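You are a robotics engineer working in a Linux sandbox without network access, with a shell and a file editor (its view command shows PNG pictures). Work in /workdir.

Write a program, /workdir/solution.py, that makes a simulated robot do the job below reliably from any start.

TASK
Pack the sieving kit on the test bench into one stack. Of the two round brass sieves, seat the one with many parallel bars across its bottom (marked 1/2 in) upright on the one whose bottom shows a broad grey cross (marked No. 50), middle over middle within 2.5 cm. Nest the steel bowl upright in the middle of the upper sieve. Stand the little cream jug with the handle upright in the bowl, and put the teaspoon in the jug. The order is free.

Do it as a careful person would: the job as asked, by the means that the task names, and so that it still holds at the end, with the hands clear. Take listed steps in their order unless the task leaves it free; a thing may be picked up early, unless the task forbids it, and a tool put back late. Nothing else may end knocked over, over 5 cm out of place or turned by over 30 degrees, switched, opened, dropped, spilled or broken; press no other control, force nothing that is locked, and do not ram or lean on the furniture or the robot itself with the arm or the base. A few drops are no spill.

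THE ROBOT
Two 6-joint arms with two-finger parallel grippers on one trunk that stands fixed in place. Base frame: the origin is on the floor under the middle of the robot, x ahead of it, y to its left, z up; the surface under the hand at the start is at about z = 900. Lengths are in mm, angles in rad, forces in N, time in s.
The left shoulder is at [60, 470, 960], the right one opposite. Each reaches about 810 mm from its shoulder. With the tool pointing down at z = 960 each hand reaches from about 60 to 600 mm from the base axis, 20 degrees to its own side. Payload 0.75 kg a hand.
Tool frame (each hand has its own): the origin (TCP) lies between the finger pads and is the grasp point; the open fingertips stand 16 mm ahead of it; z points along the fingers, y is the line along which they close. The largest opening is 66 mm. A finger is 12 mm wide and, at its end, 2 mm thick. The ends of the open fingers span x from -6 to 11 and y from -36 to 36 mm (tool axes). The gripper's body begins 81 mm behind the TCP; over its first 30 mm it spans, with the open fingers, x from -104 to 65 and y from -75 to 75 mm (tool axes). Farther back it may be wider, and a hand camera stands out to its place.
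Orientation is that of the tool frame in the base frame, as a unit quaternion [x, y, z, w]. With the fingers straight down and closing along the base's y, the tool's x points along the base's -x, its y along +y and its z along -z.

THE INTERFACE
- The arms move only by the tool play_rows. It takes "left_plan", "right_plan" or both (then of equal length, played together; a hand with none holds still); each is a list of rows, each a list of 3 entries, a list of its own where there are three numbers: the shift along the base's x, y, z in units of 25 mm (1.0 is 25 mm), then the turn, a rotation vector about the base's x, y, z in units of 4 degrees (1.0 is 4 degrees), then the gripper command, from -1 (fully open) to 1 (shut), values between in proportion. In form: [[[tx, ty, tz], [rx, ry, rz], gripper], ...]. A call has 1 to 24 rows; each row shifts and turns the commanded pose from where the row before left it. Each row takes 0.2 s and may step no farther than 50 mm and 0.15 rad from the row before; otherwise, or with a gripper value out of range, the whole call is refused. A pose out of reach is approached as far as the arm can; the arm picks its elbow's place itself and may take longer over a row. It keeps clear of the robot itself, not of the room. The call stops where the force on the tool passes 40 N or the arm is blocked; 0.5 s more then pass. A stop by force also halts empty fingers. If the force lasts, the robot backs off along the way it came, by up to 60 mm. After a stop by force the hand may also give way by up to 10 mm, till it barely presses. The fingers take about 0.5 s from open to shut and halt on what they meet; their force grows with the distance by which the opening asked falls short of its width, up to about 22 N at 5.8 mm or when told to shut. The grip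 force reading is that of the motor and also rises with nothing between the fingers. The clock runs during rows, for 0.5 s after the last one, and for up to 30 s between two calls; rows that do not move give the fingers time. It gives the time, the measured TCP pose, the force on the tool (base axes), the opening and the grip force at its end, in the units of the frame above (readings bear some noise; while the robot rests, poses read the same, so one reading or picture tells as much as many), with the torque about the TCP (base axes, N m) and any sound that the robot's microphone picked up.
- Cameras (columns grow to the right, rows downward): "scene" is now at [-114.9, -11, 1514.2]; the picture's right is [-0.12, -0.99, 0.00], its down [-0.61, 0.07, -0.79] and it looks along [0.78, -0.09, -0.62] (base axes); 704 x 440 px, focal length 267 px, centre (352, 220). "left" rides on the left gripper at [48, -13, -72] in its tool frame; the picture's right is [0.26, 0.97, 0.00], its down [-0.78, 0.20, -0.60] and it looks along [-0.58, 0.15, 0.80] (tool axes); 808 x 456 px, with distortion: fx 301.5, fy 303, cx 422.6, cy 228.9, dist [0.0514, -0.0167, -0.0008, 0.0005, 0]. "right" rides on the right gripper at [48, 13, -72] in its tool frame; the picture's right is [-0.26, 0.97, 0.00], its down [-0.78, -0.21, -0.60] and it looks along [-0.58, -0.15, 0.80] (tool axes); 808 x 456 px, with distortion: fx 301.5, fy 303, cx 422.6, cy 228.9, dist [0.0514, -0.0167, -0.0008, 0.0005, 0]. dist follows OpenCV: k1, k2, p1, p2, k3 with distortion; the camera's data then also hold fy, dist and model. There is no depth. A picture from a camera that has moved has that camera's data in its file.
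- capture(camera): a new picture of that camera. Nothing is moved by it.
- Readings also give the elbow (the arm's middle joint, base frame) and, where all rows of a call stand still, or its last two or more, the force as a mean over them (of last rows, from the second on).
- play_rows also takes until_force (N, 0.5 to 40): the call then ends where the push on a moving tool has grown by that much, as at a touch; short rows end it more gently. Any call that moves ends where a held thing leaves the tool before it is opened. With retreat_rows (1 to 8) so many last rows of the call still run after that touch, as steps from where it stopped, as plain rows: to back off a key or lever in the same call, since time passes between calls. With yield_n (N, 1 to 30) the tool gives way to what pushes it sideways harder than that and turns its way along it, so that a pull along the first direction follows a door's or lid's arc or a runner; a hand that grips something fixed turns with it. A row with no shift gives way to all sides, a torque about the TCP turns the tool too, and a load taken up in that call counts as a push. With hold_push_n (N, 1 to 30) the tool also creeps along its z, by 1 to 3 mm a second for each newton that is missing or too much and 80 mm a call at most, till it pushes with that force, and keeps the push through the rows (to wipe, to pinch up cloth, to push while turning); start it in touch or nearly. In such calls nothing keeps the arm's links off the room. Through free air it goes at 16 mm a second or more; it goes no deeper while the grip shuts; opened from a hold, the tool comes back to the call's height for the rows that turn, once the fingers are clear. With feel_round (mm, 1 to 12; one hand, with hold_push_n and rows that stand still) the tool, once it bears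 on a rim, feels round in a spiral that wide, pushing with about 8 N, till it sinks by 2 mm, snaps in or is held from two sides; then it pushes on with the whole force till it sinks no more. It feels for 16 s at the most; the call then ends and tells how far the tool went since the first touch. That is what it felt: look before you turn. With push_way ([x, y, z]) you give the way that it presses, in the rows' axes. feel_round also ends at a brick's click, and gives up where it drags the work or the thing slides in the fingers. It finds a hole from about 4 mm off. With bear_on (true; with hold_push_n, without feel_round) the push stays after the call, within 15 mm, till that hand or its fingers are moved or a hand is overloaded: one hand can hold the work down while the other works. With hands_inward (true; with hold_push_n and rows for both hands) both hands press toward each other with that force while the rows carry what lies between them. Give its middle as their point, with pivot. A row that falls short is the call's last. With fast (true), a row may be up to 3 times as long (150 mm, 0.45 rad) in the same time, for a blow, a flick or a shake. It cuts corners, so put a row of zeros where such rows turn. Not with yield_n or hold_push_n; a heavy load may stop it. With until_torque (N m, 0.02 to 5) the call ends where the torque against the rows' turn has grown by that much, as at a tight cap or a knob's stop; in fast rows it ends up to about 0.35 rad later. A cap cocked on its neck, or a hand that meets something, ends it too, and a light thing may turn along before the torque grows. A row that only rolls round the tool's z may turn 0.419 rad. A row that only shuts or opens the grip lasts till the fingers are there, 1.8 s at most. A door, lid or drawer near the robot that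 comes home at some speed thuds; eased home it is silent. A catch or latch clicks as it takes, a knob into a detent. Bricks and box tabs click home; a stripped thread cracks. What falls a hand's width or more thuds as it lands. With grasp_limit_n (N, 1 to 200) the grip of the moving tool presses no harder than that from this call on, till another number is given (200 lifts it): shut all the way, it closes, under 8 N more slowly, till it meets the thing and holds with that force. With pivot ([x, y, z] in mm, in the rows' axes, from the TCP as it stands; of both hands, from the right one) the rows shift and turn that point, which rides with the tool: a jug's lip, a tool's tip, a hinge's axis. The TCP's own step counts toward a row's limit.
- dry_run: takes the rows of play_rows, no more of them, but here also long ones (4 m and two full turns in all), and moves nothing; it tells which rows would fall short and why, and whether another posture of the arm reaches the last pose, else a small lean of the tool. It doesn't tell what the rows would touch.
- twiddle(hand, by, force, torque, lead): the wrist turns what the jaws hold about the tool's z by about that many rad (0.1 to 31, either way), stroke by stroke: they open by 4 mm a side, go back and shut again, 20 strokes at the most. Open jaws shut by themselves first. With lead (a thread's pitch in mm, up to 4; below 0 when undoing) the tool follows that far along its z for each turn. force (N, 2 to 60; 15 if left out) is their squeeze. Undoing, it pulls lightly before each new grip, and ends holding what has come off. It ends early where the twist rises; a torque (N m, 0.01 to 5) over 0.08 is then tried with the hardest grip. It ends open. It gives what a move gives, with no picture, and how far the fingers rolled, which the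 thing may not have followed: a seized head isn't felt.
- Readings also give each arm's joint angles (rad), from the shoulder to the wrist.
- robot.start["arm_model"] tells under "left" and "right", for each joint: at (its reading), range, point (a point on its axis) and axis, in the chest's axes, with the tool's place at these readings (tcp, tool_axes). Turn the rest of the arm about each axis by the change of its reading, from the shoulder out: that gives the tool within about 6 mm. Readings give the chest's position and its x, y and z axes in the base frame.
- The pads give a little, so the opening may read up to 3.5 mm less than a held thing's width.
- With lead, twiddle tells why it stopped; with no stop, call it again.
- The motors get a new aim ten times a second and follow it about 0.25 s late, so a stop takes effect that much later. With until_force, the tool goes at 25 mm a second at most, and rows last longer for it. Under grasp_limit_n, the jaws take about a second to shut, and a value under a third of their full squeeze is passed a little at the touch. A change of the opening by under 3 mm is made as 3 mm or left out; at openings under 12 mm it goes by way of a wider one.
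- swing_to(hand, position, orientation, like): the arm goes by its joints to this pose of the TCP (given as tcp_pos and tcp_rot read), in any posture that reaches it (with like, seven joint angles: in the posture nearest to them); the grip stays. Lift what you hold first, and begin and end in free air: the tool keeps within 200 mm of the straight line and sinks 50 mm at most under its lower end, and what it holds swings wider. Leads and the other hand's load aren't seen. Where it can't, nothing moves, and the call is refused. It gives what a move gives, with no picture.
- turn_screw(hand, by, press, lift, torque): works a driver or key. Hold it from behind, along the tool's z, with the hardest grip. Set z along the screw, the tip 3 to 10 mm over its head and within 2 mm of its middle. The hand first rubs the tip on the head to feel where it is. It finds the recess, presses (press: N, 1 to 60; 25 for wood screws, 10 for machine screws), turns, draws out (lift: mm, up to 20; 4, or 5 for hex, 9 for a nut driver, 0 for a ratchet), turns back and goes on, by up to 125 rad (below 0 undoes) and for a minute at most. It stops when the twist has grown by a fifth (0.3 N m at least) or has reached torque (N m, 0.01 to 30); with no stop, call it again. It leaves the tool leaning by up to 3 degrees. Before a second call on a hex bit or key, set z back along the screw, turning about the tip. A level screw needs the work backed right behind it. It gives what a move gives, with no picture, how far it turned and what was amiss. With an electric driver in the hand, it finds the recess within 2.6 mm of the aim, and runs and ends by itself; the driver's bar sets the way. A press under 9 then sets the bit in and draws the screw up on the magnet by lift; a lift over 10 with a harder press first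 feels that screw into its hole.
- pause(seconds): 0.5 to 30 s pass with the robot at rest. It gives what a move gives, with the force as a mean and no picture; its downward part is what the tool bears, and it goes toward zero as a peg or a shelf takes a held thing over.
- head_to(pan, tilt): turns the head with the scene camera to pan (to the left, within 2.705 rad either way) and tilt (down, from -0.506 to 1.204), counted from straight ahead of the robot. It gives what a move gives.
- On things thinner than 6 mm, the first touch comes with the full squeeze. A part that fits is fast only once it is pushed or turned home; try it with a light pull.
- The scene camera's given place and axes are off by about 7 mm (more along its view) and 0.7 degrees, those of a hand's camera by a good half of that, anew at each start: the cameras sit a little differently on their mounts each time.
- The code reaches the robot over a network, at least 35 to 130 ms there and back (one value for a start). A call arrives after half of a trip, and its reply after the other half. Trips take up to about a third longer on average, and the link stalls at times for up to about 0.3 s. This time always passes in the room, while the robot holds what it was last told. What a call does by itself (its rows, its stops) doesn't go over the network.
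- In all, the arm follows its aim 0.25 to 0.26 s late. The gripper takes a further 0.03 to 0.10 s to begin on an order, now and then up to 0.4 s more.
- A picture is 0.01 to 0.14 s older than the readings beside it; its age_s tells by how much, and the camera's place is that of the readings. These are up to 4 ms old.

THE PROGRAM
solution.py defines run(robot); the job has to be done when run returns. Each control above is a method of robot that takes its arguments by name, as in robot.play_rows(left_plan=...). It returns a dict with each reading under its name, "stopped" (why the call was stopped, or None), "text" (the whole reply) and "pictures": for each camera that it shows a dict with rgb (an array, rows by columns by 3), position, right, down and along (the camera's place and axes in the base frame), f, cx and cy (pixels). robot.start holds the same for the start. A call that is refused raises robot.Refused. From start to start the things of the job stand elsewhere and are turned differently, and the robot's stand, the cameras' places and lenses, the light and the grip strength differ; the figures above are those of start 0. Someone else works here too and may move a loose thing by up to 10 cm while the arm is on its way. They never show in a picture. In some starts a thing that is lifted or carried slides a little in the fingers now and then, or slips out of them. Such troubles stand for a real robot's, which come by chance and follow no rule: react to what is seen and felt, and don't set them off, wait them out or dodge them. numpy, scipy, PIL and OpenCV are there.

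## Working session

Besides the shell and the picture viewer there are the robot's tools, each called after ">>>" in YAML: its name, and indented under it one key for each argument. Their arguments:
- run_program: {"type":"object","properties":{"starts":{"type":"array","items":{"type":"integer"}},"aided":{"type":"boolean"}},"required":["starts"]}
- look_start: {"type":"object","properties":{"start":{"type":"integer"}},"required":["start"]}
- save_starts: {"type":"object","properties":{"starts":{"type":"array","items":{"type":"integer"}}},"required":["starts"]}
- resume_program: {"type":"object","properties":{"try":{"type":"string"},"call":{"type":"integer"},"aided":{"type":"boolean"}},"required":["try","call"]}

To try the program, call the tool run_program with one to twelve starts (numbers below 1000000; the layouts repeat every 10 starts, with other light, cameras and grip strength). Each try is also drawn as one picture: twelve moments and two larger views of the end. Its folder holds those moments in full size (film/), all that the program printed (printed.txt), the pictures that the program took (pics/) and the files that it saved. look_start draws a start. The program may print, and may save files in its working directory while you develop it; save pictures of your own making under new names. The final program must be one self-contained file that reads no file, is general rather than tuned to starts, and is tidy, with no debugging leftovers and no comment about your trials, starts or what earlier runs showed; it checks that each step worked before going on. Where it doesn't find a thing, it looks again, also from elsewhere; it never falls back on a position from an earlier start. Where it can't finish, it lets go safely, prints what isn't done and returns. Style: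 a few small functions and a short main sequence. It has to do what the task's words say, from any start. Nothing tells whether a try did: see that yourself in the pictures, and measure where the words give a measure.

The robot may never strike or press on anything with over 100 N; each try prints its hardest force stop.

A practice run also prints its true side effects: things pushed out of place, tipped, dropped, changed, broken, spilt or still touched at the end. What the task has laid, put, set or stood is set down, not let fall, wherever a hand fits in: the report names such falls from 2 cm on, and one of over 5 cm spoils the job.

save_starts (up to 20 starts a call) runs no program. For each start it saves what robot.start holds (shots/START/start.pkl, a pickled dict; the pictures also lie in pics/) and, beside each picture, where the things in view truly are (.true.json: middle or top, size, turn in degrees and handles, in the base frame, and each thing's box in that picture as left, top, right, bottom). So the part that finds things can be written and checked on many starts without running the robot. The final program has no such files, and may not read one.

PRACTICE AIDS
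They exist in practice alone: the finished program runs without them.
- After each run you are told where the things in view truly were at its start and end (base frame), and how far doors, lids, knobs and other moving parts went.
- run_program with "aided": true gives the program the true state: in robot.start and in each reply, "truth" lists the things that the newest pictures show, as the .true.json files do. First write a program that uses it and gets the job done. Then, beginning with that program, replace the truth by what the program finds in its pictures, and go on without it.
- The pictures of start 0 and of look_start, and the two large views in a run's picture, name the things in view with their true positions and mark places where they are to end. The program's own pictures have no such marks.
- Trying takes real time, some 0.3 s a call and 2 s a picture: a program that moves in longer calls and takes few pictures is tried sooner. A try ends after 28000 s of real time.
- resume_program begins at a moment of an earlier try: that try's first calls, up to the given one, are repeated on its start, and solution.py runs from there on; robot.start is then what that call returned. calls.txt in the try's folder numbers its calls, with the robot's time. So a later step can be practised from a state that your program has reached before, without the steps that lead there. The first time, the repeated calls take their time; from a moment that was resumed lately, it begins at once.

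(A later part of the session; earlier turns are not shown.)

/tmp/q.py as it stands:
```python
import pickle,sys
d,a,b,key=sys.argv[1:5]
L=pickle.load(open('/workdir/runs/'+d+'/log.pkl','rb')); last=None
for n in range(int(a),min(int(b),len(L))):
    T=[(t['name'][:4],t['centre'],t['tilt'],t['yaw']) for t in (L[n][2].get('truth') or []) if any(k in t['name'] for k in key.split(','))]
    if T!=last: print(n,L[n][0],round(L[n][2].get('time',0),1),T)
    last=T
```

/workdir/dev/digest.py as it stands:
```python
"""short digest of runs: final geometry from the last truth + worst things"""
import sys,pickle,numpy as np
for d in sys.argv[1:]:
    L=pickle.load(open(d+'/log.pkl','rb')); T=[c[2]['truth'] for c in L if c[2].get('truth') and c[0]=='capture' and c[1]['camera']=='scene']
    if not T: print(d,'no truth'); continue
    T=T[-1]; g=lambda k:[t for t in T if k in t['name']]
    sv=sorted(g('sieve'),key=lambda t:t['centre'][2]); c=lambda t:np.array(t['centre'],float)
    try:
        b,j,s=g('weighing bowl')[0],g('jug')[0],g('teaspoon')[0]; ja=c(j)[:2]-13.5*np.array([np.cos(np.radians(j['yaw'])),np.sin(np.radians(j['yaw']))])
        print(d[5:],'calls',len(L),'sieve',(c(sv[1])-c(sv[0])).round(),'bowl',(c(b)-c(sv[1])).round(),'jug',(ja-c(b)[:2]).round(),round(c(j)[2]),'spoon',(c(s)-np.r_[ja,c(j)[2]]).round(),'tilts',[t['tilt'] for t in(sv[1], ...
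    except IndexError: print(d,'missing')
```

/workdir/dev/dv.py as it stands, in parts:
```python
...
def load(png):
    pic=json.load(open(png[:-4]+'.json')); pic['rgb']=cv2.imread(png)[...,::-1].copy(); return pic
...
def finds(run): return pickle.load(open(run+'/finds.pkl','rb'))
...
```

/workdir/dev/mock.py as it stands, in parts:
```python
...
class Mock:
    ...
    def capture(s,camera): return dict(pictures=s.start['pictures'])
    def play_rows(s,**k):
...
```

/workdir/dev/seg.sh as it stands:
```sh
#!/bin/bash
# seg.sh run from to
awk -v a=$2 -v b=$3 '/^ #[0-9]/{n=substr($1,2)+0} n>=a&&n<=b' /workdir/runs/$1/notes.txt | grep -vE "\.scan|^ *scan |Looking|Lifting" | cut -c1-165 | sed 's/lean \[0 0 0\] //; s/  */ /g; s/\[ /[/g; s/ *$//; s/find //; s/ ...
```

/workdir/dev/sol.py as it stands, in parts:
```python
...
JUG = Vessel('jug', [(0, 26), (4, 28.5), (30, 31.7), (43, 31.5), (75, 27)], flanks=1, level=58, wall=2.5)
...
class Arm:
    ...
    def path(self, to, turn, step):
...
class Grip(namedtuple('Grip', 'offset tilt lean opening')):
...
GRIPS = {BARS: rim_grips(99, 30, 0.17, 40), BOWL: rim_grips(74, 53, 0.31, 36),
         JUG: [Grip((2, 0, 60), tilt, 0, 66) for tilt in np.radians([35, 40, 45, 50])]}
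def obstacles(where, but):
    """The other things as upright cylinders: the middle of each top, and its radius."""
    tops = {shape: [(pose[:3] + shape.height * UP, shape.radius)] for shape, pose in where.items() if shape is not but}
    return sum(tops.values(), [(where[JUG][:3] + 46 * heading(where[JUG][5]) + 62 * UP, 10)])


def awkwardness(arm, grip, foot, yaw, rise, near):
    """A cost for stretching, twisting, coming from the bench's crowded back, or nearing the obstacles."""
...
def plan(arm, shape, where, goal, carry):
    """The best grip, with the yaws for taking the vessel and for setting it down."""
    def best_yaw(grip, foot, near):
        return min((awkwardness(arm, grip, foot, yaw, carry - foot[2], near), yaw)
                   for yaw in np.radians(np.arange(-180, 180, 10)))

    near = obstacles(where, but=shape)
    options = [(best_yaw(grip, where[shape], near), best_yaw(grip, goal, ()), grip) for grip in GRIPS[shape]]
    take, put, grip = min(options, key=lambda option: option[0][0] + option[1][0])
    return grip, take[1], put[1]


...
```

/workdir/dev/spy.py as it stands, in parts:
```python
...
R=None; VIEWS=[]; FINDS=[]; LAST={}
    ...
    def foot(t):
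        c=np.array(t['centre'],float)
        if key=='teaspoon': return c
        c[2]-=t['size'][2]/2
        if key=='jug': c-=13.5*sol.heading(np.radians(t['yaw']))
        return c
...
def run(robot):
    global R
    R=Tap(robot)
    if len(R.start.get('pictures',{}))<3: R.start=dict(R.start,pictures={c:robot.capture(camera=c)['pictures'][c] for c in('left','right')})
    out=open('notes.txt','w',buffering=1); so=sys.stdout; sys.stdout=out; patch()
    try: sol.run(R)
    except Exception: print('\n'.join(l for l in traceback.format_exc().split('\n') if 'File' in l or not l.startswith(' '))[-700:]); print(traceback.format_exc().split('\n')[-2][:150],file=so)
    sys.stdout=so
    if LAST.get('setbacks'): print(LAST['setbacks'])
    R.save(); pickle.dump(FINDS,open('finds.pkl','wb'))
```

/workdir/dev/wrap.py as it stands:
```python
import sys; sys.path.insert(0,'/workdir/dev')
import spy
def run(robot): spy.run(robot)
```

```bash
cd /workdir; python3 dev/digest.py runs/020*; dev/seg.sh 020_start42 62 72;  dev/seg.sh 020_start42 86 96; dev/seg.sh 020_start42 170 188; python3 /tmp/q.py 020_start42 170 200 spoon,jug | sed 's/\.0//g'; python3 /tmp/q.py 020_start42 64 100 sieve | sed 's/\.0//g'
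```

```text
020_start40 calls 174 sieve [ 4.  2. 52.] bowl [7. 0. 8.] jug [-10.   1.] 997 spoon [13.  9. 25.] tilts [0, 0, 0, 58]
020_start41 calls 156 sieve [-5.  0. 52.] bowl [-2.  0.  8.] jug [-7. -0.] 997 spoon [ 8. 13. 25.] tilts [0, 0, 0, 58]
020_start42 calls 334 sieve [-1. -2. 52.] bowl [5. 1. 8.] jug [ -53. -271.] 25 spoon [-17. -69. -17.] tilts [0, 0, 86, 176]
020_start43 calls 159 sieve [ 2. -3. 52.] bowl [-2.  0.  8.] jug [-8. -3.] 997 spoon [-4. 16. 26.] tilts [0, 0, 0, 60]
020_start7 calls 159 sieve [-9. -2. 52.] bowl [0. 2. 8.] jug [-10.  -2.] 997 spoon [ 7. 15. 25.] tilts [0, 0, 0, 58]
 #64 l d [-98 -103 -32] at [368 188 1031] F [12 -12 5] gap 65.9
 [l65] 1/2 in sieve q0.45 [473 215 900] d[-6 3 0] ERR [-7 5 0] true [480 210 900] tilt 0 yaw 0.0
 shift [1. -0. 1.] skew [2. -1. 0.]
 #66 l d [5 6 -57] at [371 196 985] F [3 -4 5] gap 40.0
 #67 l d [2 -2 -11] at [371 195 972] F [-8 8 -2] gap 40.0
 #68 l d [6 0 -21] at [379 193 954] F [1 -3 5] gap 40.0
 #69 l d [2 2 -25] at [381 196 929] F [2 -3 5] gap 40.0
 #70 l d [0 0 0] at [381 196 928] F [-2 2 4] gap 2.9
 #71 l d [0 0 90] at [381 196 999] F [-3 3 -2] gap 0.0 the held thing left the tool; the commanded pose is now the
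!! SETBACK (stopped in row 7 (left hand): the held thing left the tool; the commanded pose is now the measured one,)
== survey []
== let_go [left]
 #72 l d [0 0 0] at [381 196 999] F [-2 4 -3] gap 22.0
 #88 l d [-96 -106 -42] at [362 180 1029] F [11 -13 5] gap 65.9
 [l89] 1/2 in sieve q0.44 [468 204 900] d[-6 3 0] lean [0 1 0] ERR [-7 6 0] true [475 198 900] tilt 0 yaw -11.0
 shift [2. -1. -0.] skew [2.6 -0.9 -0. ]
 #90 l d [5 4 -55] at [364 182 986] F [2 -4 6] gap 40.0
 #91 l d [3 1 -12] at [366 184 976] F [-2 1 4] gap 40.0
 #92 l d [5 0 -24] at [372 184 952] F [0 -2 6] gap 40.0
 #93 l d [2 1 -22] at [374 184 930] F [1 -2 7] gap 40.0
 #94 l d [0 0 0] at [374 185 929] F [2 -2 9] gap 4.0
 #95 l d [0 0 90] at [374 185 1002] F [-1 0 -1] gap 0.0 the held thing left the tool; the commanded pose is now the
!! SETBACK (stopped in row 7 (left hand): the held thing left the tool; the commanded pose is now the measured one,)
== survey []
== let_go [left]
 #96 l d [0 0 0] at [374 185 1002] F [-1 0 -1] gap 22.0
 #172 l d [23 -264 -32] at [273 209 1124] F [-7 8 -7] gap 65.9
 [s173] bowl q0.67 [447 -16 956] d[1 0 0] ERR [1 2 1] true [446 -18 956] tilt 0 yaw -144.0
 [l174] bowl q0.70 [450 -10 958] d[3 6 2] lean [0 -1 0] ERR [4 8 2] true [446 -18 956] tilt 0 yaw -144.0
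 shift [-2. -5. -2.] skew [2.7 -1. 0. ]
 plan ((2, 0, 60), array([40., 40., 50.]))
 #175 r d [86 165 -107] at [338 -306 1060] F [1 -2 6] gap 65.5
 #176 r d [4 2 -56] at [341 -303 1005] F [1 -2 7] gap 65.5
 [s177] jug q0.70 [399 -256 900] d[0 0 0] lean [0 0 90] ERR [4 -1 0] true [396 -255 900] tilt 0 yaw 98.0
 [r178] jug q0.68 [391 -257 899] d[-8 -1 -1] lean [2 1 0] ERR [-5 -2 -1] true [396 -255 900] tilt 0 yaw 98.0
 shift [6. 4. 2.] skew [-0.1 -3.1 -0. ]
 #179 r d [26 21 -5] at [362 -282 993] F [-11 -5 -2] gap 65.5
 [r180] jug q0.66 [399 -253 899] d[0 3 -1] ERR [3 2 0] true [396 -255 900] tilt 0 yaw 98.0
 shift [6. 2. 3.] skew [-0.1 -2.9 -0. ]
 #181 r d [10 7 -1] at [372 -275 993] F [-10 -7 -3] gap 65.5
 #182 r d [11 10 -19] at [385 -266 976] F [-5 -4 2] gap 65.5
 #183 r d [9 9 -19] at [393 -257 956] F [-12 -6 2] gap 65.9
 #184 r d [0 0 0] at [394 -257 955] F [-7 -6 0] gap 64.1
 #185 r d [0 0 150] at [399 -254 1090] F [3 1 2] gap 0.0 the held thing left the tool; the commanded pose is now the [heard: thud, thud, thud]
!! SETBACK (stopped in row 11 (right hand): the held thing left the tool; the commanded pose is now the measured one,)
== survey []
 #186 l d [-23 263 34] at [250 467 1161] F [-6 -1 -11] gap 65.9
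== let_go [right]
 #187 r d [0 0 0] at [399 -254 1090] F [2 0 2] gap 22.0
 #188 r d [0 0 30] at [398 -255 1116] F [-5 -4 -9] gap 22.0
170 head_to 236.9 [('crea', [394, -242, 937], 0, 98), ('teas', [411, -240, 967], 66, -137)]
183 play_rows 250.8 [('crea', [398, -243, 937], 0, 96), ('teas', [413, -241, 967], 65, -136)]
184 play_rows 252.4 [('crea', [399, -243, 938], 0, 96), ('teas', [414, -241, 967], 65, -135)]
185 play_rows 255.6 [('crea', [379, -282, 46], 117, 74), ('teas', [393, -342, 75], 58, -156)]
186 play_rows 258.4 [('crea', [393, -277, 25], 86, 89), ('teas', [376, -359, 8], 176, -168)]
64 play_rows 88.4 [('test', [480, 210, 926], 0, 0), ('test', [442, -18, 926], 0, -85)]
70 play_rows 94.9 [('test', [478, 190, 939], 8, -12), ('test', [442, -18, 926], 0, -85)]
71 play_rows 97.3 [('test', [475, 198, 926], 0, -11), ('test', [442, -18, 926], 0, -85)]
94 play_rows 127.5 [('test', [471, 197, 930], 2, -12), ('test', [442, -18, 926], 0, -85)]
95 play_rows 130.2 [('test', [460, 200, 926], 0, -10), ('test', [442, -18, 926], 0, -85)]
```

```bash
cd /workdir; cat > dev/t23.py <<'E'
"""grips: gap/force at closing and after the lift"""
import sys,pickle,numpy as np
for d in sys.argv[1:]:
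    try: L=pickle.load(open(d+'/log.pkl','rb'))
    except Exception: continue
    out=[]
    for n,c in enumerate(L[:-1]):
        if c[0]!='play_rows': continue
        h='left' if 'left_plan' in c[1] else 'right'; P=c[1][h+'_plan']
        if P[0][2]==1 and not np.any(P[0][0]) and 'hold_push_n' not in c[1]:
            r,s=c[2],L[n+1][2]; st=s.get('stopped')
            out.append('#%d %.1f/%.0fN>%.1f%s'%(n,r[h+'_finger_gap'],r[h+'_grasp_force'],s.get(h+'_finger_gap',-1),' LOST %s/%d dz%d %.1fs'%(st[15:17],len(L[n+1][1][h+'_plan']),s[h+'_tcp_pos'][2]-r[h+'_tcp_pos'][2],s['time']-r['time']) if st else ''))
    print(d[5:],*out[-7:])
E
python3 dev/t23.py runs/01[3-8]* runs/020*; grep -h "left the tool" runs/*/notes.txt | grep "#" | cut -c1-90; python3 - <<'E'
import pickle
L=pickle.load(open('/workdir/runs/020_start42/log.pkl','rb'))
print(L[185][2]['text'][:600])
E
```

```text
013_start0
014_start0
015_start0 #21 7.5/22N>7.5 #63 3.7/22N>3.7 #100 2.7/22N>2.7 #137 60.9/22N>60.9
016_start0 #302 0.0/17N>22.1 #321 0.0/18N>22.1 #340 0.0/17N>22.1 #361 0.0/17N>22.1 #380 0.0/17N>22.1 #400 0.0/17N>22.1 #420 0.0/17N>22.1
016_start1 #20 7.4/26N>7.4 #61 3.6/26N>3.6 #93 2.9/26N>2.9 #125 61.0/26N>0.0 LOST 6 /10 dz69 2.4s #145 63.4/26N>63.4
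016_start3 #20 6.7/33N>6.7 #77 3.6/33N>3.4 #110 2.5/33N>2.3 #145 60.5/33N>60.5
017_start2 #20 8.3/21N>8.3 #60 3.9/21N>3.9 #92 2.5/21N>2.5 #125 64.2/21N>64.2 #147 63.7/21N>63.7
 #16 r d [  0  -2 138] at [387.1, -117.1, 1093.7] F [5 5 6] gap 0.0 0.0 stopped in row 8 (
 #126 r d [  0   0 150] at [ 364 -226 1029] F [-4 -1 -2] gap 0.0 the held thing left the t
 #102 l d [-83 443  33] at [ 251  469 1162] F [-1  1  1] gap 65.9 the held thing left the 
 #71 l d [ 0  0 90] at [381 196 999] F [-3  3 -2] gap 0.0 the held thing left the tool; th
 #95 l d [ 0  0 90] at [ 374  185 1002] F [-1  0 -1] gap 0.0 the held thing left the tool;
 #185 r d [  0   0 150] at [ 399 -254 1090] F [3 1 2] gap 0.0 the held thing left the tool
time: 255.6
left_tcp_pos: [273.4, 206.8, 1126.0]
left_tcp_rot: [0.492, 0.844, -0.129, 0.17]
left_contact_force: [-2.7, 0.6, -3.1]
left_ft_torque: [-0.18, -0.23, 0.1]
left_finger_gap: 65.9
left_grasp_force: 0.1
left_joint angles: [0.798, -0.316, 0.0, 1.74, 0.161, 1.318, -0.269]
left_elbow: [34.9, 496.1, 1264.1]
right_tcp_pos: [399.0, -254.4, 1089.9]
right_tcp_rot: [-0.318, 0.896, 0.121, 0.287]
right_contact_force: [2.7, 0.7, 2.3]
right_ft_torque: [0.0, 0.21, 0.02]
right_finger_gap: 0.0
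right_grasp_force: 16.1
right_joint angles: [0.496, -0.239, 0.0, 1.859, 0.182, 0.913, -0.255]
right_elbow: [47Traceback (most recent call last):
  File "/workdir/dev/t23.py", line 12, in <module>
    out.append('#%d %.1f/%.0fN>%.1f%s'%(n,r[h+'_finger_gap'],r[h+'_grasp_force'],s.get(h+'_finger_gap',-1),' LOST %s/%d dz%d %.1fs'%(st[15:17],len(L[n+1][1][h+'_plan']),s[h+'_tcp_pos'][2]-r[h+'_tcp_pos'][2],s['time']-r['time']) if st else ''))
                                                                                                                                                   ~~~~~~~~~^^^^^^^^^^^
KeyError: 'right_plan'
```

View /workdir/runs/020_start42/v180r.jpg

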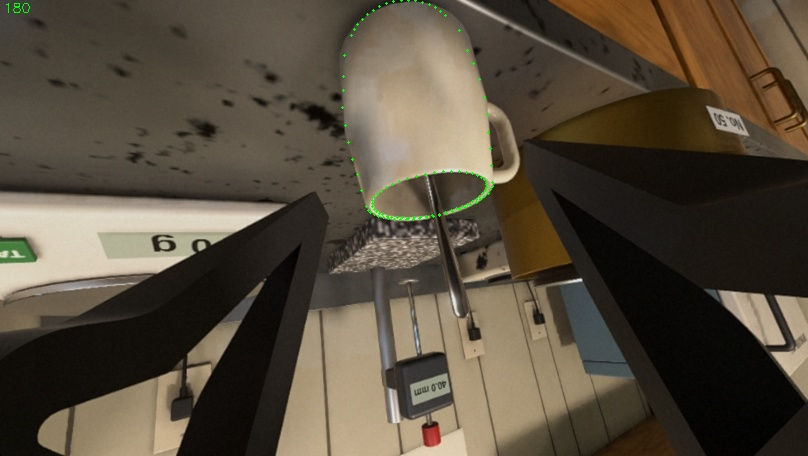

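```bash
cd /workdir; sed -i "s/st=s.get('stopped')/st=h+'_plan' in L[n+1][1] and s.get('stopped')/; s/and 'hold_push_n' not in c\[1\]:/and 'hold_push_n' not in c[1] and c[2][h+'_finger_gap']>0:/" dev/t23.py; python3 dev/t23.py runs/01[7-8]* runs/020*;  grep "left the tool" runs/*/notes.txt | grep "#" | cut -c1-60; grep -n "" runs/020_start42/calls.txt | sed -n '70,72p;184,186p' | cut -c1-220; ls runs/020_start42/film
```

```text
017_start2 #20 8.3/21N>8.3 #60 3.9/21N>3.9 #92 2.5/21N>2.5 #125 64.2/21N>64.2 #147 63.7/21N>63.7
017_start7 #23 1.7/33N>1.7 #101 2.2/33N>0.0 #199 3.5/33N>3.5 #232 2.7/33N>2.7 #284 3.9/33N>3.9
017_start8 #92 2.7/29N>2.7 #144 2.7/30N>2.3 #182 4.7/29N>5.6 #247 60.1/29N>60.1
017_start9 #20 7.4/33N>7.4 #59 2.8/33N>2.8 #91 2.8/32N>2.5 #123 61.9/33N>61.9
018_start4 #129 7.1/27N>7.1 #172 3.7/27N>3.7 #208 3.1/28N>3.1 #241 60.9/27N>60.9 #291 3.1/27N>3.7
018_start5 #25 7.1/33N>7.1 #65 3.5/33N>3.5 #100 2.3/33N>2.3 #132 60.3/34N>60.3
018_start6 #39 6.7/32N>6.7 #80 3.5/33N>3.5 #115 2.2/33N>2.2 #147 62.1/33N>62.1
018_start7 #27 6.7/32N>6.7 #69 3.5/33N>3.5 #104 4.3/33N>4.3 #158 4.3/33N>4.3 #212 3.1/33N>3.1 #245 60.5/33N>60.5
018_start8 #27 6.8/30N>6.8 #68 3.8/30N>3.8 #103 3.8/29N>3.8 #136 60.1/29N>60.1
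020_start40 #28 6.8/21N>6.8 #70 3.8/21N>3.8 #105 2.5/21N>2.5 #153 61.2/21N>61.2
020_start41 #28 7.0/22N>7.0 #69 3.8/22N>4.1 #102 2.4/22N>2.4 #135 61.0/22N>61.0
020_start42 #29 6.5/21N>6.5 #70 2.9/21N>0.0 LOST 7 /7 dz70 2.4s #94 4.0/21N>0.0 LOST 7 /7 dz73 2.7s #117 4.0/21N>4.0 #152 2.9/21N>2.9 #184 64.1/21N>0.0 LOST 11/11 dz135 3.2s
020_start43 #28 6.6/24N>6.6 #71 3.5/24N>3.9 #105 2.3/24N>2.3 #138 60.8/24N>59.3
020_start7 #29 6.4/33N>6.4 #70 3.6/34N>3.6 #105 4.1/33N>4.1 #138 60.8/33N>60.8
runs/011_start0/notes.txt: #16 r d [  0  -2 138] at [387.1, 
runs/016_start1/notes.txt: #126 r d [  0   0 150] at [ 364 -
runs/017_start7/notes.txt: #102 l d [-83 443  33] at [ 251  
runs/020_start42/notes.txt: #71 l d [ 0  0 90] at [381 196 9
runs/020_start42/notes.txt: #95 l d [ 0  0 90] at [ 374  185
runs/020_start42/notes.txt: #185 r d [  0   0 150] at [ 399 
70:70 94.9 s play_rows
71:71 97.3 s play_rows
72:72 98.7 s play_rows
184:184 252.4 s play_rows
185:185 255.6 s play_rows
186:186 258.4 s play_rows
00_0s.png
01_67s.png
02_125s.png
03_218s.png
04_283s.png
05_327s.png
06_363s.png
07_400s.png
08_422s.png
09_446s.png
10_464s.png
11_492s.png
```

```bash
cd /workdir; cat > solution.py <<'E'
import sys; sys.path.insert(0,'/workdir/dev')
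import sol, numpy as np
def run(robot):
    h='left' if robot.start['left_finger_gap']<robot.start['right_finger_gap'] else 'right'
    for k in range(6):
        r=robot.play_rows(**{h+'_plan':[[[0,0,0.52],[0,0,0],1]]*2})
        t=robot.capture(camera='scene').get('truth',[])
        print(k,np.round(r[h+'_tcp_pos']),r[h+'_finger_gap'],r['stopped'] and 'LOST',[(x['centre'],x['tilt'],x['yaw']) for x in t if (x['name']=='test sieve' and x['centre'][1]>100) or (h=='right' and 'jug' in x['name'])])
        if r['stopped']: break
E
```

```text
(no output)
```

>>> resume_program:
  try: "020_start42"
  call: 184
  aided: true

```text
start 42: the program ran to its end; ended at 258 s after 10 calls; force stops 0; side effects: creamer jug tipped; creamer jug was dropped, not set down; picture: runs/021_start42/film.png
truly, at the start (base frame, mm): test sieve middle [480.0, 210.0, 926.0], turned 0.0 degrees; test sieve middle [442.0, -18.0, 926.0], turned -85.0 degrees; weighing bowl middle [438.0, -396.0, 930.0], turned 172.0 degrees; creamer jug middle [394.0, -242.0, 937.0], turned 98.0 degrees; teaspoon middle [460.0, -165.0, 907.0], turned 0.0 degrees; pan of damp stone middle [460.0, 440.0, 952.0], turned -87.0 degrees; pan of damp stone middle [460.0, 440.0, 917.0], turned -90.0 degrees; tin of asphalt binder middle [460.0, 610.0, 927.0], turned 0.0 degrees; asphalt core middle [460.0, 720.0, 931.0], turned 0.0 degrees; sample cup middle [610.0, 440.0, 955.0], turned 0.0 degrees; sample oven power switch middle [556.0, 665.0, 957.0], turned to -12.0 degrees (shut -12.0, open 12.0); sample oven door middle [545.0, 773.0, 1137.0], turned to 0.0 degrees (shut 0.0, open 110.0); bench balance tare key middle [599.0, -455.0, 938.0], slid to -0.0 (shut 0.0, open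 3.0)
truly, at the end (base frame, mm): test sieve middle [441.0, -19.0, 978.0], turned -51.0 degrees; test sieve middle [442.0, -18.0, 926.0], turned -85.0 degrees; weighing bowl middle [446.0, -18.0, 986.0], turned -144.0 degrees; pan of damp stone middle [460.0, 440.0, 952.0], turned -87.0 degrees; gauge plunger middle [705.0, -100.0, 1093.0], slid to -0.0 (shut 0.0, open 75.0); pan of damp stone middle [460.0, 440.0, 917.0], turned -90.0 degrees; bench balance middle [710.0, -390.0, 929.0], turned -90.0 degrees; core height gauge middle [730.0, -100.0, 1040.0], turned -90.0 degrees; hot plate dial middle [634.0, 185.0, 939.0], turned to 0.0 degrees (shut 0.0, open 140.0); bags drawer middle [540.0, -200.0, 696.0], slid to 0.0 (shut 0.0, open 368.0); sample cup middle [610.0, 440.0, 955.0], turned 0.0 degrees
truly, parts that move: sample oven power switch turns from -12 (shut) to 12 (open) degrees: -12 at the start, -12 to -12 on the way, -12 at the end; sample oven door turns from 0 (shut) to 110 (open) degrees: 0 at the start, 0 to 0 on the way, 0 at the end; bench balance tare key slides from 0 (shut) to 3 (open) mm: -0 at the start, -0 to -0 on the way, -0 at the end; hot plate dial turns from 0 (shut) to 140 (open) degrees: 0 at the start, 0 to 0 on the way, 0 at the end; gauge plunger slides from 0 (shut) to 75 (open) mm: -0 at the start, -0 to -0 on the way, -0 at the end; bags drawer slides from 0 (shut) to 368 (open) mm: 0 at the start, 0 to 0 on the way, 0 at the end
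0 [ 394. -257.  966.] 64.1 None [([398.0, -243.0, 948.0], 2, 96.0)]
1 [ 396. -256.  993.] 64.1 None [([399.0, -241.0, 976.0], 2, 97.0)]
2 [ 395. -257. 1018.] 64.1 None [([398.0, -240.0, 1001.0], 2, 97.0)]
3 [ 396. -255. 1044.] 64.1 None [([399.0, -238.0, 1026.0], 2, 97.0)]
4 [ 397. -255. 1072.] 0.0 LOST [([302.0, -258.0, 32.0], 83, 31.0)]
```

```bash
cd /workdir; cp dev/wrap.py solution.py; python3 - <<'E'
s=open('/workdir/dev/sol.py').read()
def rep(a,b,n=1):
    global s
    assert s.count(a)==n,(a,s.count(a)); s=s.replace(a,b)
rep('''    def best_yaw(grip, foot, near):
        return min((awkwardness(arm, grip, foot, yaw, carry - foot[2], near), yaw)
                   for yaw in np.radians(np.arange(-180, 180, 10)))

    near = obstacles(where, but=shape)
    options = [(best_yaw(grip, where[shape], near), best_yaw(grip, goal, ()), grip) for grip in GRIPS[shape]]
''','''    def best_yaw(grip, foot, near=(), handle=0):
        return min((awkwardness(arm, grip, foot, yaw, carry - foot[2], near) + handle * np.sin(yaw - foot[5]) ** 4, yaw)
                   for yaw in np.radians(np.arange(-180, 180, 10)))

    near, handle = obstacles(where, but=shape), 8 if shape is JUG else 0
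    options = [(best_yaw(grip, where[shape], near, handle), best_yaw(grip, goal), grip) for grip in GRIPS[shape]]
''')
rep('''    """The best grip, with the yaws for taking the vessel and for setting it down."""''','''    """The best grip, with the yaws for taking the vessel and for setting it down; no finger may meet the jug's handle."""''')
open('/workdir/dev/sol.py','w').write(s)
E
python3 dev/mock.py 0 1 2 3 4 5 6 7 8 9 2>&1 | grep jug | sed 's/.*| *jug/jug/' | tr '\n' ' '; python3 - <<'E'
import sys,glob,numpy as np; sys.path.insert(0,'/workdir/dev'); import dv
for d in sorted(glob.glob('/workdir/runs/018*')+glob.glob('/workdir/runs/020*')):
    print(d[-11:],[(round(np.degrees(f['pose'][5])),round(f['truth'][1]['yaw'])) for f in dv.finds(d) if f['kind']=='scan' and f['shape']=='jug' and f['pose'][2]<930 and f['truth']][:6])
E
dev/seg.sh 020_start40 104 131
```

```text
jug (2, 0, 60) [45. 10. 50.] |88  jug (2, 0, 60) [45. 20. 60.] |89  jug (2, 0, 60) [40. 80. 50.] |88  jug (2, 0, 60) [40. 10. 60.] |88  jug (2, 0, 60) [50. 10. 50.] |87  jug (2, 0, 60) [35. 10. 50.] |87  jug (2, 0, 60) [35. 10. 50.] |88  jug (2, 0, 60) [50. 20. 50.] |89  jug (2, 0, 60) [35. 10. 60.] |88  jug (2, 0, 60) [45. 10. 50.] |89  /018_start4 [(315, 0), (15, 1), (15, 1), (10, -2), (10, -2), (10, -2)]
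/018_start5 [(5, 0), (0, 0), (0, 0), (0, 0)]
/018_start6 [(0, 0), (5, 4), (10, 4), (10, 4), (10, 4)]
/018_start7 [(15, 4), (310, 4), (310, 4), (310, 4), (310, 4), (15, 4)]
/018_start8 [(10, 0), (355, -4), (355, -4), (355, -4)]
020_start40 [(0, 0), (10, 3), (10, 3), (10, 3)]
020_start41 [(5, 3), (0, 3), (0, 3), (0, 3)]
020_start42 [(90, 98), (90, 98), (95, 98), (95, 98), (90, 98), (90, 98)]
020_start43 [(0, 0), (0, 0), (0, 0), (0, 0)]
/020_start7 [(15, 4), (15, 4), (15, 4), (15, 4)]
 #104 r d [10 10 -17] at [376 -277 955] F [-8 -5 2] gap 35.8
 #105 r d [0 0 0] at [378 -276 955] F [-2 -4 2] gap 2.5
 #106 r d [0 0 160] at [381 -271 1099] F [1 -1 -9] gap 2.5
 #107 r d [-4 -5 16] at [378 -275 1115] F [4 4 -5] gap 2.5
 #108 r d [6 283 -1] at [383 2 1125] F [-13 -18 -14] gap 2.5
 [s109, l110] 1/2 in sieve q0.58 [452 15 952] d[0 0 0] ERR [-2 0 0] true [454 15 952] tilt 0 yaw 152.0
 [s109, l110] bowl q0.35 [453 7 1045] d[2 -2 -26] lean [3 5 20] ERR [-5 1 3] true [458 6 1042] tilt 6 yaw 15.0
 #111 r d [-8 11 -30] at [376 15 1088] F [6 6 5] gap 2.5
 #112 r d [-1 -2 -30] at [377 15 1045] F [13 21 3] gap 2.5
 [s113, l114] 1/2 in sieve q0.43 [452 14 952] d[0 -1 0] ERR [-2 -1 0] true [454 15 952] tilt 0 yaw 152.0
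 [s113, l114] bowl q0.32 [455 14 969] d[2 -1 -3] lean [-2 2 20] ERR [0 -2 1] true [455 16 968] tilt 2 yaw 16.0
 #115 r d [-6 -4 -1] at [371 11 1044] F [14 19 2] gap 2.5
 #116 r PUSH 3.4s [0 0 0] at [367 12 1022] F [8 14 8] gap 2.3
 [s117, l118] 1/2 in sieve q0.32 [453 13 952] d[1 -1 0] ERR [-1 -2 0] true [454 15 952] tilt 0 yaw 152.0
 [s117, l118] bowl q0.25 [456 6 973] d[7 -11 23] lean [1 3 21] ERR [6 -6 9] true [450 12 964] tilt 12 yaw 15.0
!! SETBACK (the bowl does not sit in the middle,)
 #119 r d [0 0 87] at [367 10 1098] F [-6 -8 -11] gap 2.5
 #120 l d [12 -7 -4] at [273 222 1128] F [-5 4 -2] gap 65.9
 [s121] 1/2 in sieve q0.52 [454 14 952] d[1 1 0] ERR [0 -1 0] true [454 15 952] tilt 0 yaw 152.0
 [l122] 1/2 in sieve q0.57 [451 15 951] d[-3 1 -1] lean [1 0 0] ERR [-3 0 -1] true [454 15 952] tilt 0 yaw 152.0
 shift [-3. 7. 2.] skew [-1. 2.8 -0. ]
 #123 r d [-5 11 -6] at [364 20 1103] F [5 7 7] gap 2.5
 [s124, l125] 1/2 in sieve q0.54 [454 14 952] d[0 0 0] ERR [0 -1 0] true [454 15 952] tilt 0 yaw 152.0
 [s124, l125] bowl q0.31 [449 20 1037] d[-7 7 -22] lean [-1 -5 20] ERR [2 -2 2] true [447 22 1036] tilt 4 yaw 15.0
 #126 r d [12 -7 -12] at [372 13 1094] F [-8 -11 -6] gap 2.5
 #127 r d [4 1 -35] at [377 13 1064] F [1 1 5] gap 2.5
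 [s128, l129] 1/2 in sieve q0.46 [454 14 952] d[0 0 0] ERR [0 -1 0] true [454 15 952] tilt 0 yaw 152.0
 [s128, l129] bowl q0.26 [456 13 990] d[1 -1 0] lean [1 -1 20] ERR [0 -2 3] true [456 15 988] tilt 2 yaw 15.0
 #130 r d [0 1 -17] at [378 15 1046] F [1 3 5] gap 2.5
 #131 r PUSH 3.4s [0 0 0] at [378 16 1028] F [2 5 10] gap 2.3
 [s132, l133] 1/2 in sieve q0.37 [455 14 952] d[1 0 0] ERR [1 -1 0] true [454 15 952] tilt 0 yaw 152.0
 [s132, l133] bowl q0.38 [464 14 960] d[8 -3 7] lean [-2 -5 20] ERR [5 -1 0] true [459 15 960] tilt 4 yaw 13.0
== let_go [right]
```

```bash
cd /workdir; python3 - <<'E'
s=open('/workdir/dev/spy.py').read()
s=s.replace("    try: sol.run(R)\n","    if any('spoon' in t['name'] and t['centre'][2]>950 for t in R.truth or []): sol.put_spoon=lambda *a: True\n    try: sol.run(R)\n")
open('/workdir/dev/spy.py','w').write(s)
E
```

```text
(no output)
```

>>> resume_program:
  try: "020_start42"
  call: 171
  aided: true

```text
start 42: the program ran to its end; ended at 542 s after 200 calls; force stops 0; side effects: creamer jug tipped; creamer jug was dropped, not set down; picture: runs/022_start42/film.png
truly, at the start (base frame, mm): test sieve middle [480.0, 210.0, 926.0], turned 0.0 degrees; test sieve middle [442.0, -18.0, 926.0], turned -85.0 degrees; weighing bowl middle [438.0, -396.0, 930.0], turned 172.0 degrees; creamer jug middle [394.0, -242.0, 937.0], turned 98.0 degrees; teaspoon middle [460.0, -165.0, 907.0], turned 0.0 degrees; pan of damp stone middle [460.0, 440.0, 952.0], turned -87.0 degrees; pan of damp stone middle [460.0, 440.0, 917.0], turned -90.0 degrees; tin of asphalt binder middle [460.0, 610.0, 927.0], turned 0.0 degrees; asphalt core middle [460.0, 720.0, 931.0], turned 0.0 degrees; sample cup middle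 [610.0, 440.0, 955.0], turned 0.0 degrees; sample oven power switch middle [556.0, 665.0, 957.0], turned to -12.0 degrees (shut -12.0, open 12.0); sample oven door middle [545.0, 773.0, 1137.0], turned to 0.0 degrees (shut 0.0, open 110.0); bench balance tare key middle [599.0, -455.0, 938.0], slid to -0.0 (shut 0.0, open 3.0)
truly, at the end (base frame, mm): test sieve middle [441.0, -19.0, 978.0], turned -51.0 degrees; test sieve middle [442.0, -18.0, 926.0], turned -85.0 degrees; weighing bowl middle [446.0, -18.0, 986.0], turned -144.0 degrees; creamer jug middle [281.0, -211.0, 31.0], turned -155.0 degrees; teaspoon middle [394.0, -420.0, 907.0], turned 148.0 degrees; pan of damp stone middle [460.0, 440.0, 952.0], turned -87.0 degrees; pan of damp stone middle [460.0, 440.0, 917.0], turned -90.0 degrees; tin of asphalt binder middle [460.0, 610.0, 927.0], turned 0.0 degrees; asphalt core middle [460.0, 720.0, 931.0], turned 0.0 degrees; sample oven power switch middle [556.0, 665.0, 957.0], turned to -12.0 degrees (shut -12.0, open 12.0); sample cup middle [610.0, 440.0, 955.0], turned 0.0 degrees; sample oven door middle [545.0, 773.0, 1137.0], turned to 0.0 degrees (shut 0.0, open 110.0); bench balance tare key middle [599.0, -455.0, 938.0], slid to -0.0 (shut 0.0, open 3.0)
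truly, parts that move: sample oven power switch turns from -12 (shut) to 12 (open) degrees: -12 at the start, -12 to -12 on the way, -12 at the end; sample oven door turns from 0 (shut) to 110 (open) degrees: 0 at the start, 0 to 0 on the way, 0 at the end; bench balance tare key slides from 0 (shut) to 3 (open) mm: -0 at the start, -0 to -0 on the way, -0 at the end; hot plate dial turns from 0 (shut) to 140 (open) degrees: 0 at the start, 0 to 0 on the way, 0 at the end; gauge plunger slides from 0 (shut) to 75 (open) mm: -0 at the start, -0 to -0 on the way, -0 at the end; bags drawer slides from 0 (shut) to 368 (open) mm: 0 at the start, 0 to 0 on the way, 0 at the end
['#18 ng left the tool; the commanded pose is now the measured one', '#25 the jug is not to be seen', '#27 the jug is not to be seen', '#36 the jug is not to be seen', '#47 the jug is not to be seen', '#58 the jug is not to be seen', '#69 the jug is not to be seen', '#81 the jug is not to be seen', '#92 the jug is not to be seen', '#97 the jug is not to be seen', '#105 the jug is not to be seen', '#116 the jug is not to be seen', '#127 the jug is not to be seen', '#138 the jug is not to be seen', '#150 the jug is not to be seen', '#161 the jug has been moved', '#172 the jug is not to be seen', '#183 the jug is not to be seen', '#195 the jug is not to be seen']
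```

```bash
cd /workdir; dev/seg.sh 022_start42 4 19; python3 /tmp/q.py 022_start42 10 25 spoon,jug | sed 's/\.0//g'; python3 /tmp/q.py 016_start1 122 132 spoon,jug | sed 's/\.0//g'; grep -E "^ +scan .*jug" runs/022_start42/notes.txt | cut -c1-70 | sed -n 2,8p
```

```text
 #5 l d [23 -264 -33] at [272 209 1124] F [-6 7 -7] gap 65.9
 [s6] bowl q0.68 [447 -16 956] d[1 0 0] ERR [1 2 1] true [446 -18 956] tilt 0 yaw -144.0
 [l7] bowl q0.69 [446 -18 966] d[-1 -1 10] lean [-3 1 0] ERR [0 0 10] true [446 -18 956] tilt 0 yaw -144.0
 shift [-1. -6. -3.] skew [2.5 -0.9 0. ]
 plan ((2, 0, 60), array([40., 70., 50.]))
 #8 r d [118 143 -107] at [369 -325 1061] F [-1 1 6] gap 65.5
 #9 r d [4 -1 -56] at [374 -327 1005] F [0 0 8] gap 65.5
 [s10] jug q0.70 [400 -257 900] d[1 -1 0] lean [0 0 90] ERR [4 -1 1] true [396 -255 900] tilt 0 yaw 98.0
 [r11] jug q0.65 [384 -257 898] d[-15 -1 -2] lean [1 4 0] ERR [-12 -2 -1] true [396 -255 900] tilt 0 yaw 98.0
 shift [7. 3. 2.] skew [-0.8 -4.1 0. ]
 #12 r d [7 36 -5] at [377 -291 995] F [-12 -4 -2] gap 65.5
 [r13] jug q0.64 [399 -256 899] d[0 0 -1] ERR [3 0 0] true [396 -255 900] tilt 0 yaw 98.0
 shift [8. 2. 3.] skew [-0.5 -3.9 -0. ]
 #14 r d [5 7 -3] at [383 -284 992] F [-13 -4 -2] gap 65.5
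 #15 r d [4 14 -18] at [391 -269 978] F [1 -1 6] gap 65.5
 #16 r d [1 13 -21] at [393 -257 959] F [3 -1 6] gap 65.5
 #17 r d [0 0 0] at [393 -256 958] F [-2 -1 5] gap 61.9
 #18 r d [0 0 150] at [394 -255 1090] F [0 -1 -1] gap 0.0 the held thing left the tool; the commanded pose is now the [heard: thud, thud, thud]
!! SETBACK (stopped in row 11 (right hand): the held thing left the tool; the commanded pose is now the measured one,)
== survey []
 #19 l d [-23 264 34] at [249 468 1161] F [-7 -1 -12] gap 65.9
== let_go [right]
10 capture 0 [('crea', [394, -242, 937], 0, 98), ('teas', [411, -240, 967], 66, -137)]
16 play_rows 257.3 [('crea', [396, -241, 937], 0, 97), ('teas', [412, -240, 967], 65, -136)]
17 play_rows 258.9 [('crea', [397, -241, 938], 0, 97), ('teas', [409, -243, 962], 58, -134)]
18 play_rows 262.2 [('crea', [352, -272, 71], 119, -129), ('teas', [394, -420, 907], 16, 148)]
19 play_rows 265 [('crea', [281, -211, 31], 88, -155), ('teas', [394, -420, 907], 16, 148)]
122 play_rows 174.3 [('crea', [381, -224, 937], 0, 3), ('teas', [388, -215, 968], 73, -129)]
124 play_rows 176.4 [('crea', [380, -224, 937], 0, 3), ('teas', [387, -213, 968], 73, -127)]
125 play_rows 178.5 [('crea', [378, -223, 937], 0, 3), ('teas', [376, -212, 963], 60, -123)]
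126 play_rows 180.9 [('crea', [378, -220, 937], 0, 17), ('teas', [376, -212, 962], 58, -113)]
    scan ['s4'] jug q0.70 [ 399 -256  900]  lean [ 0  0 90] ERR [ 3 -1
    scan ['s29'] jug q0.34 [533 -75 900]  lean [  0   0 280] ERR [240 
    scan ['s41'] jug q0.23 [477  -9 958]  lean [  0   0 215] ERR [184 
    scan ['s51'] jug q0.34 [533 -79 900]  lean [  0   0 325] ERR [240 
    scan ['s63'] jug q0.22 [476 -15 958]  lean [  0   0 210] 
    scan ['s74'] jug q0.34 [532 -70 900]  lean [  0   0 230] 
    scan ['s86'] jug q0.22 [479 -18 958]  lean [  0   0 205] 
```

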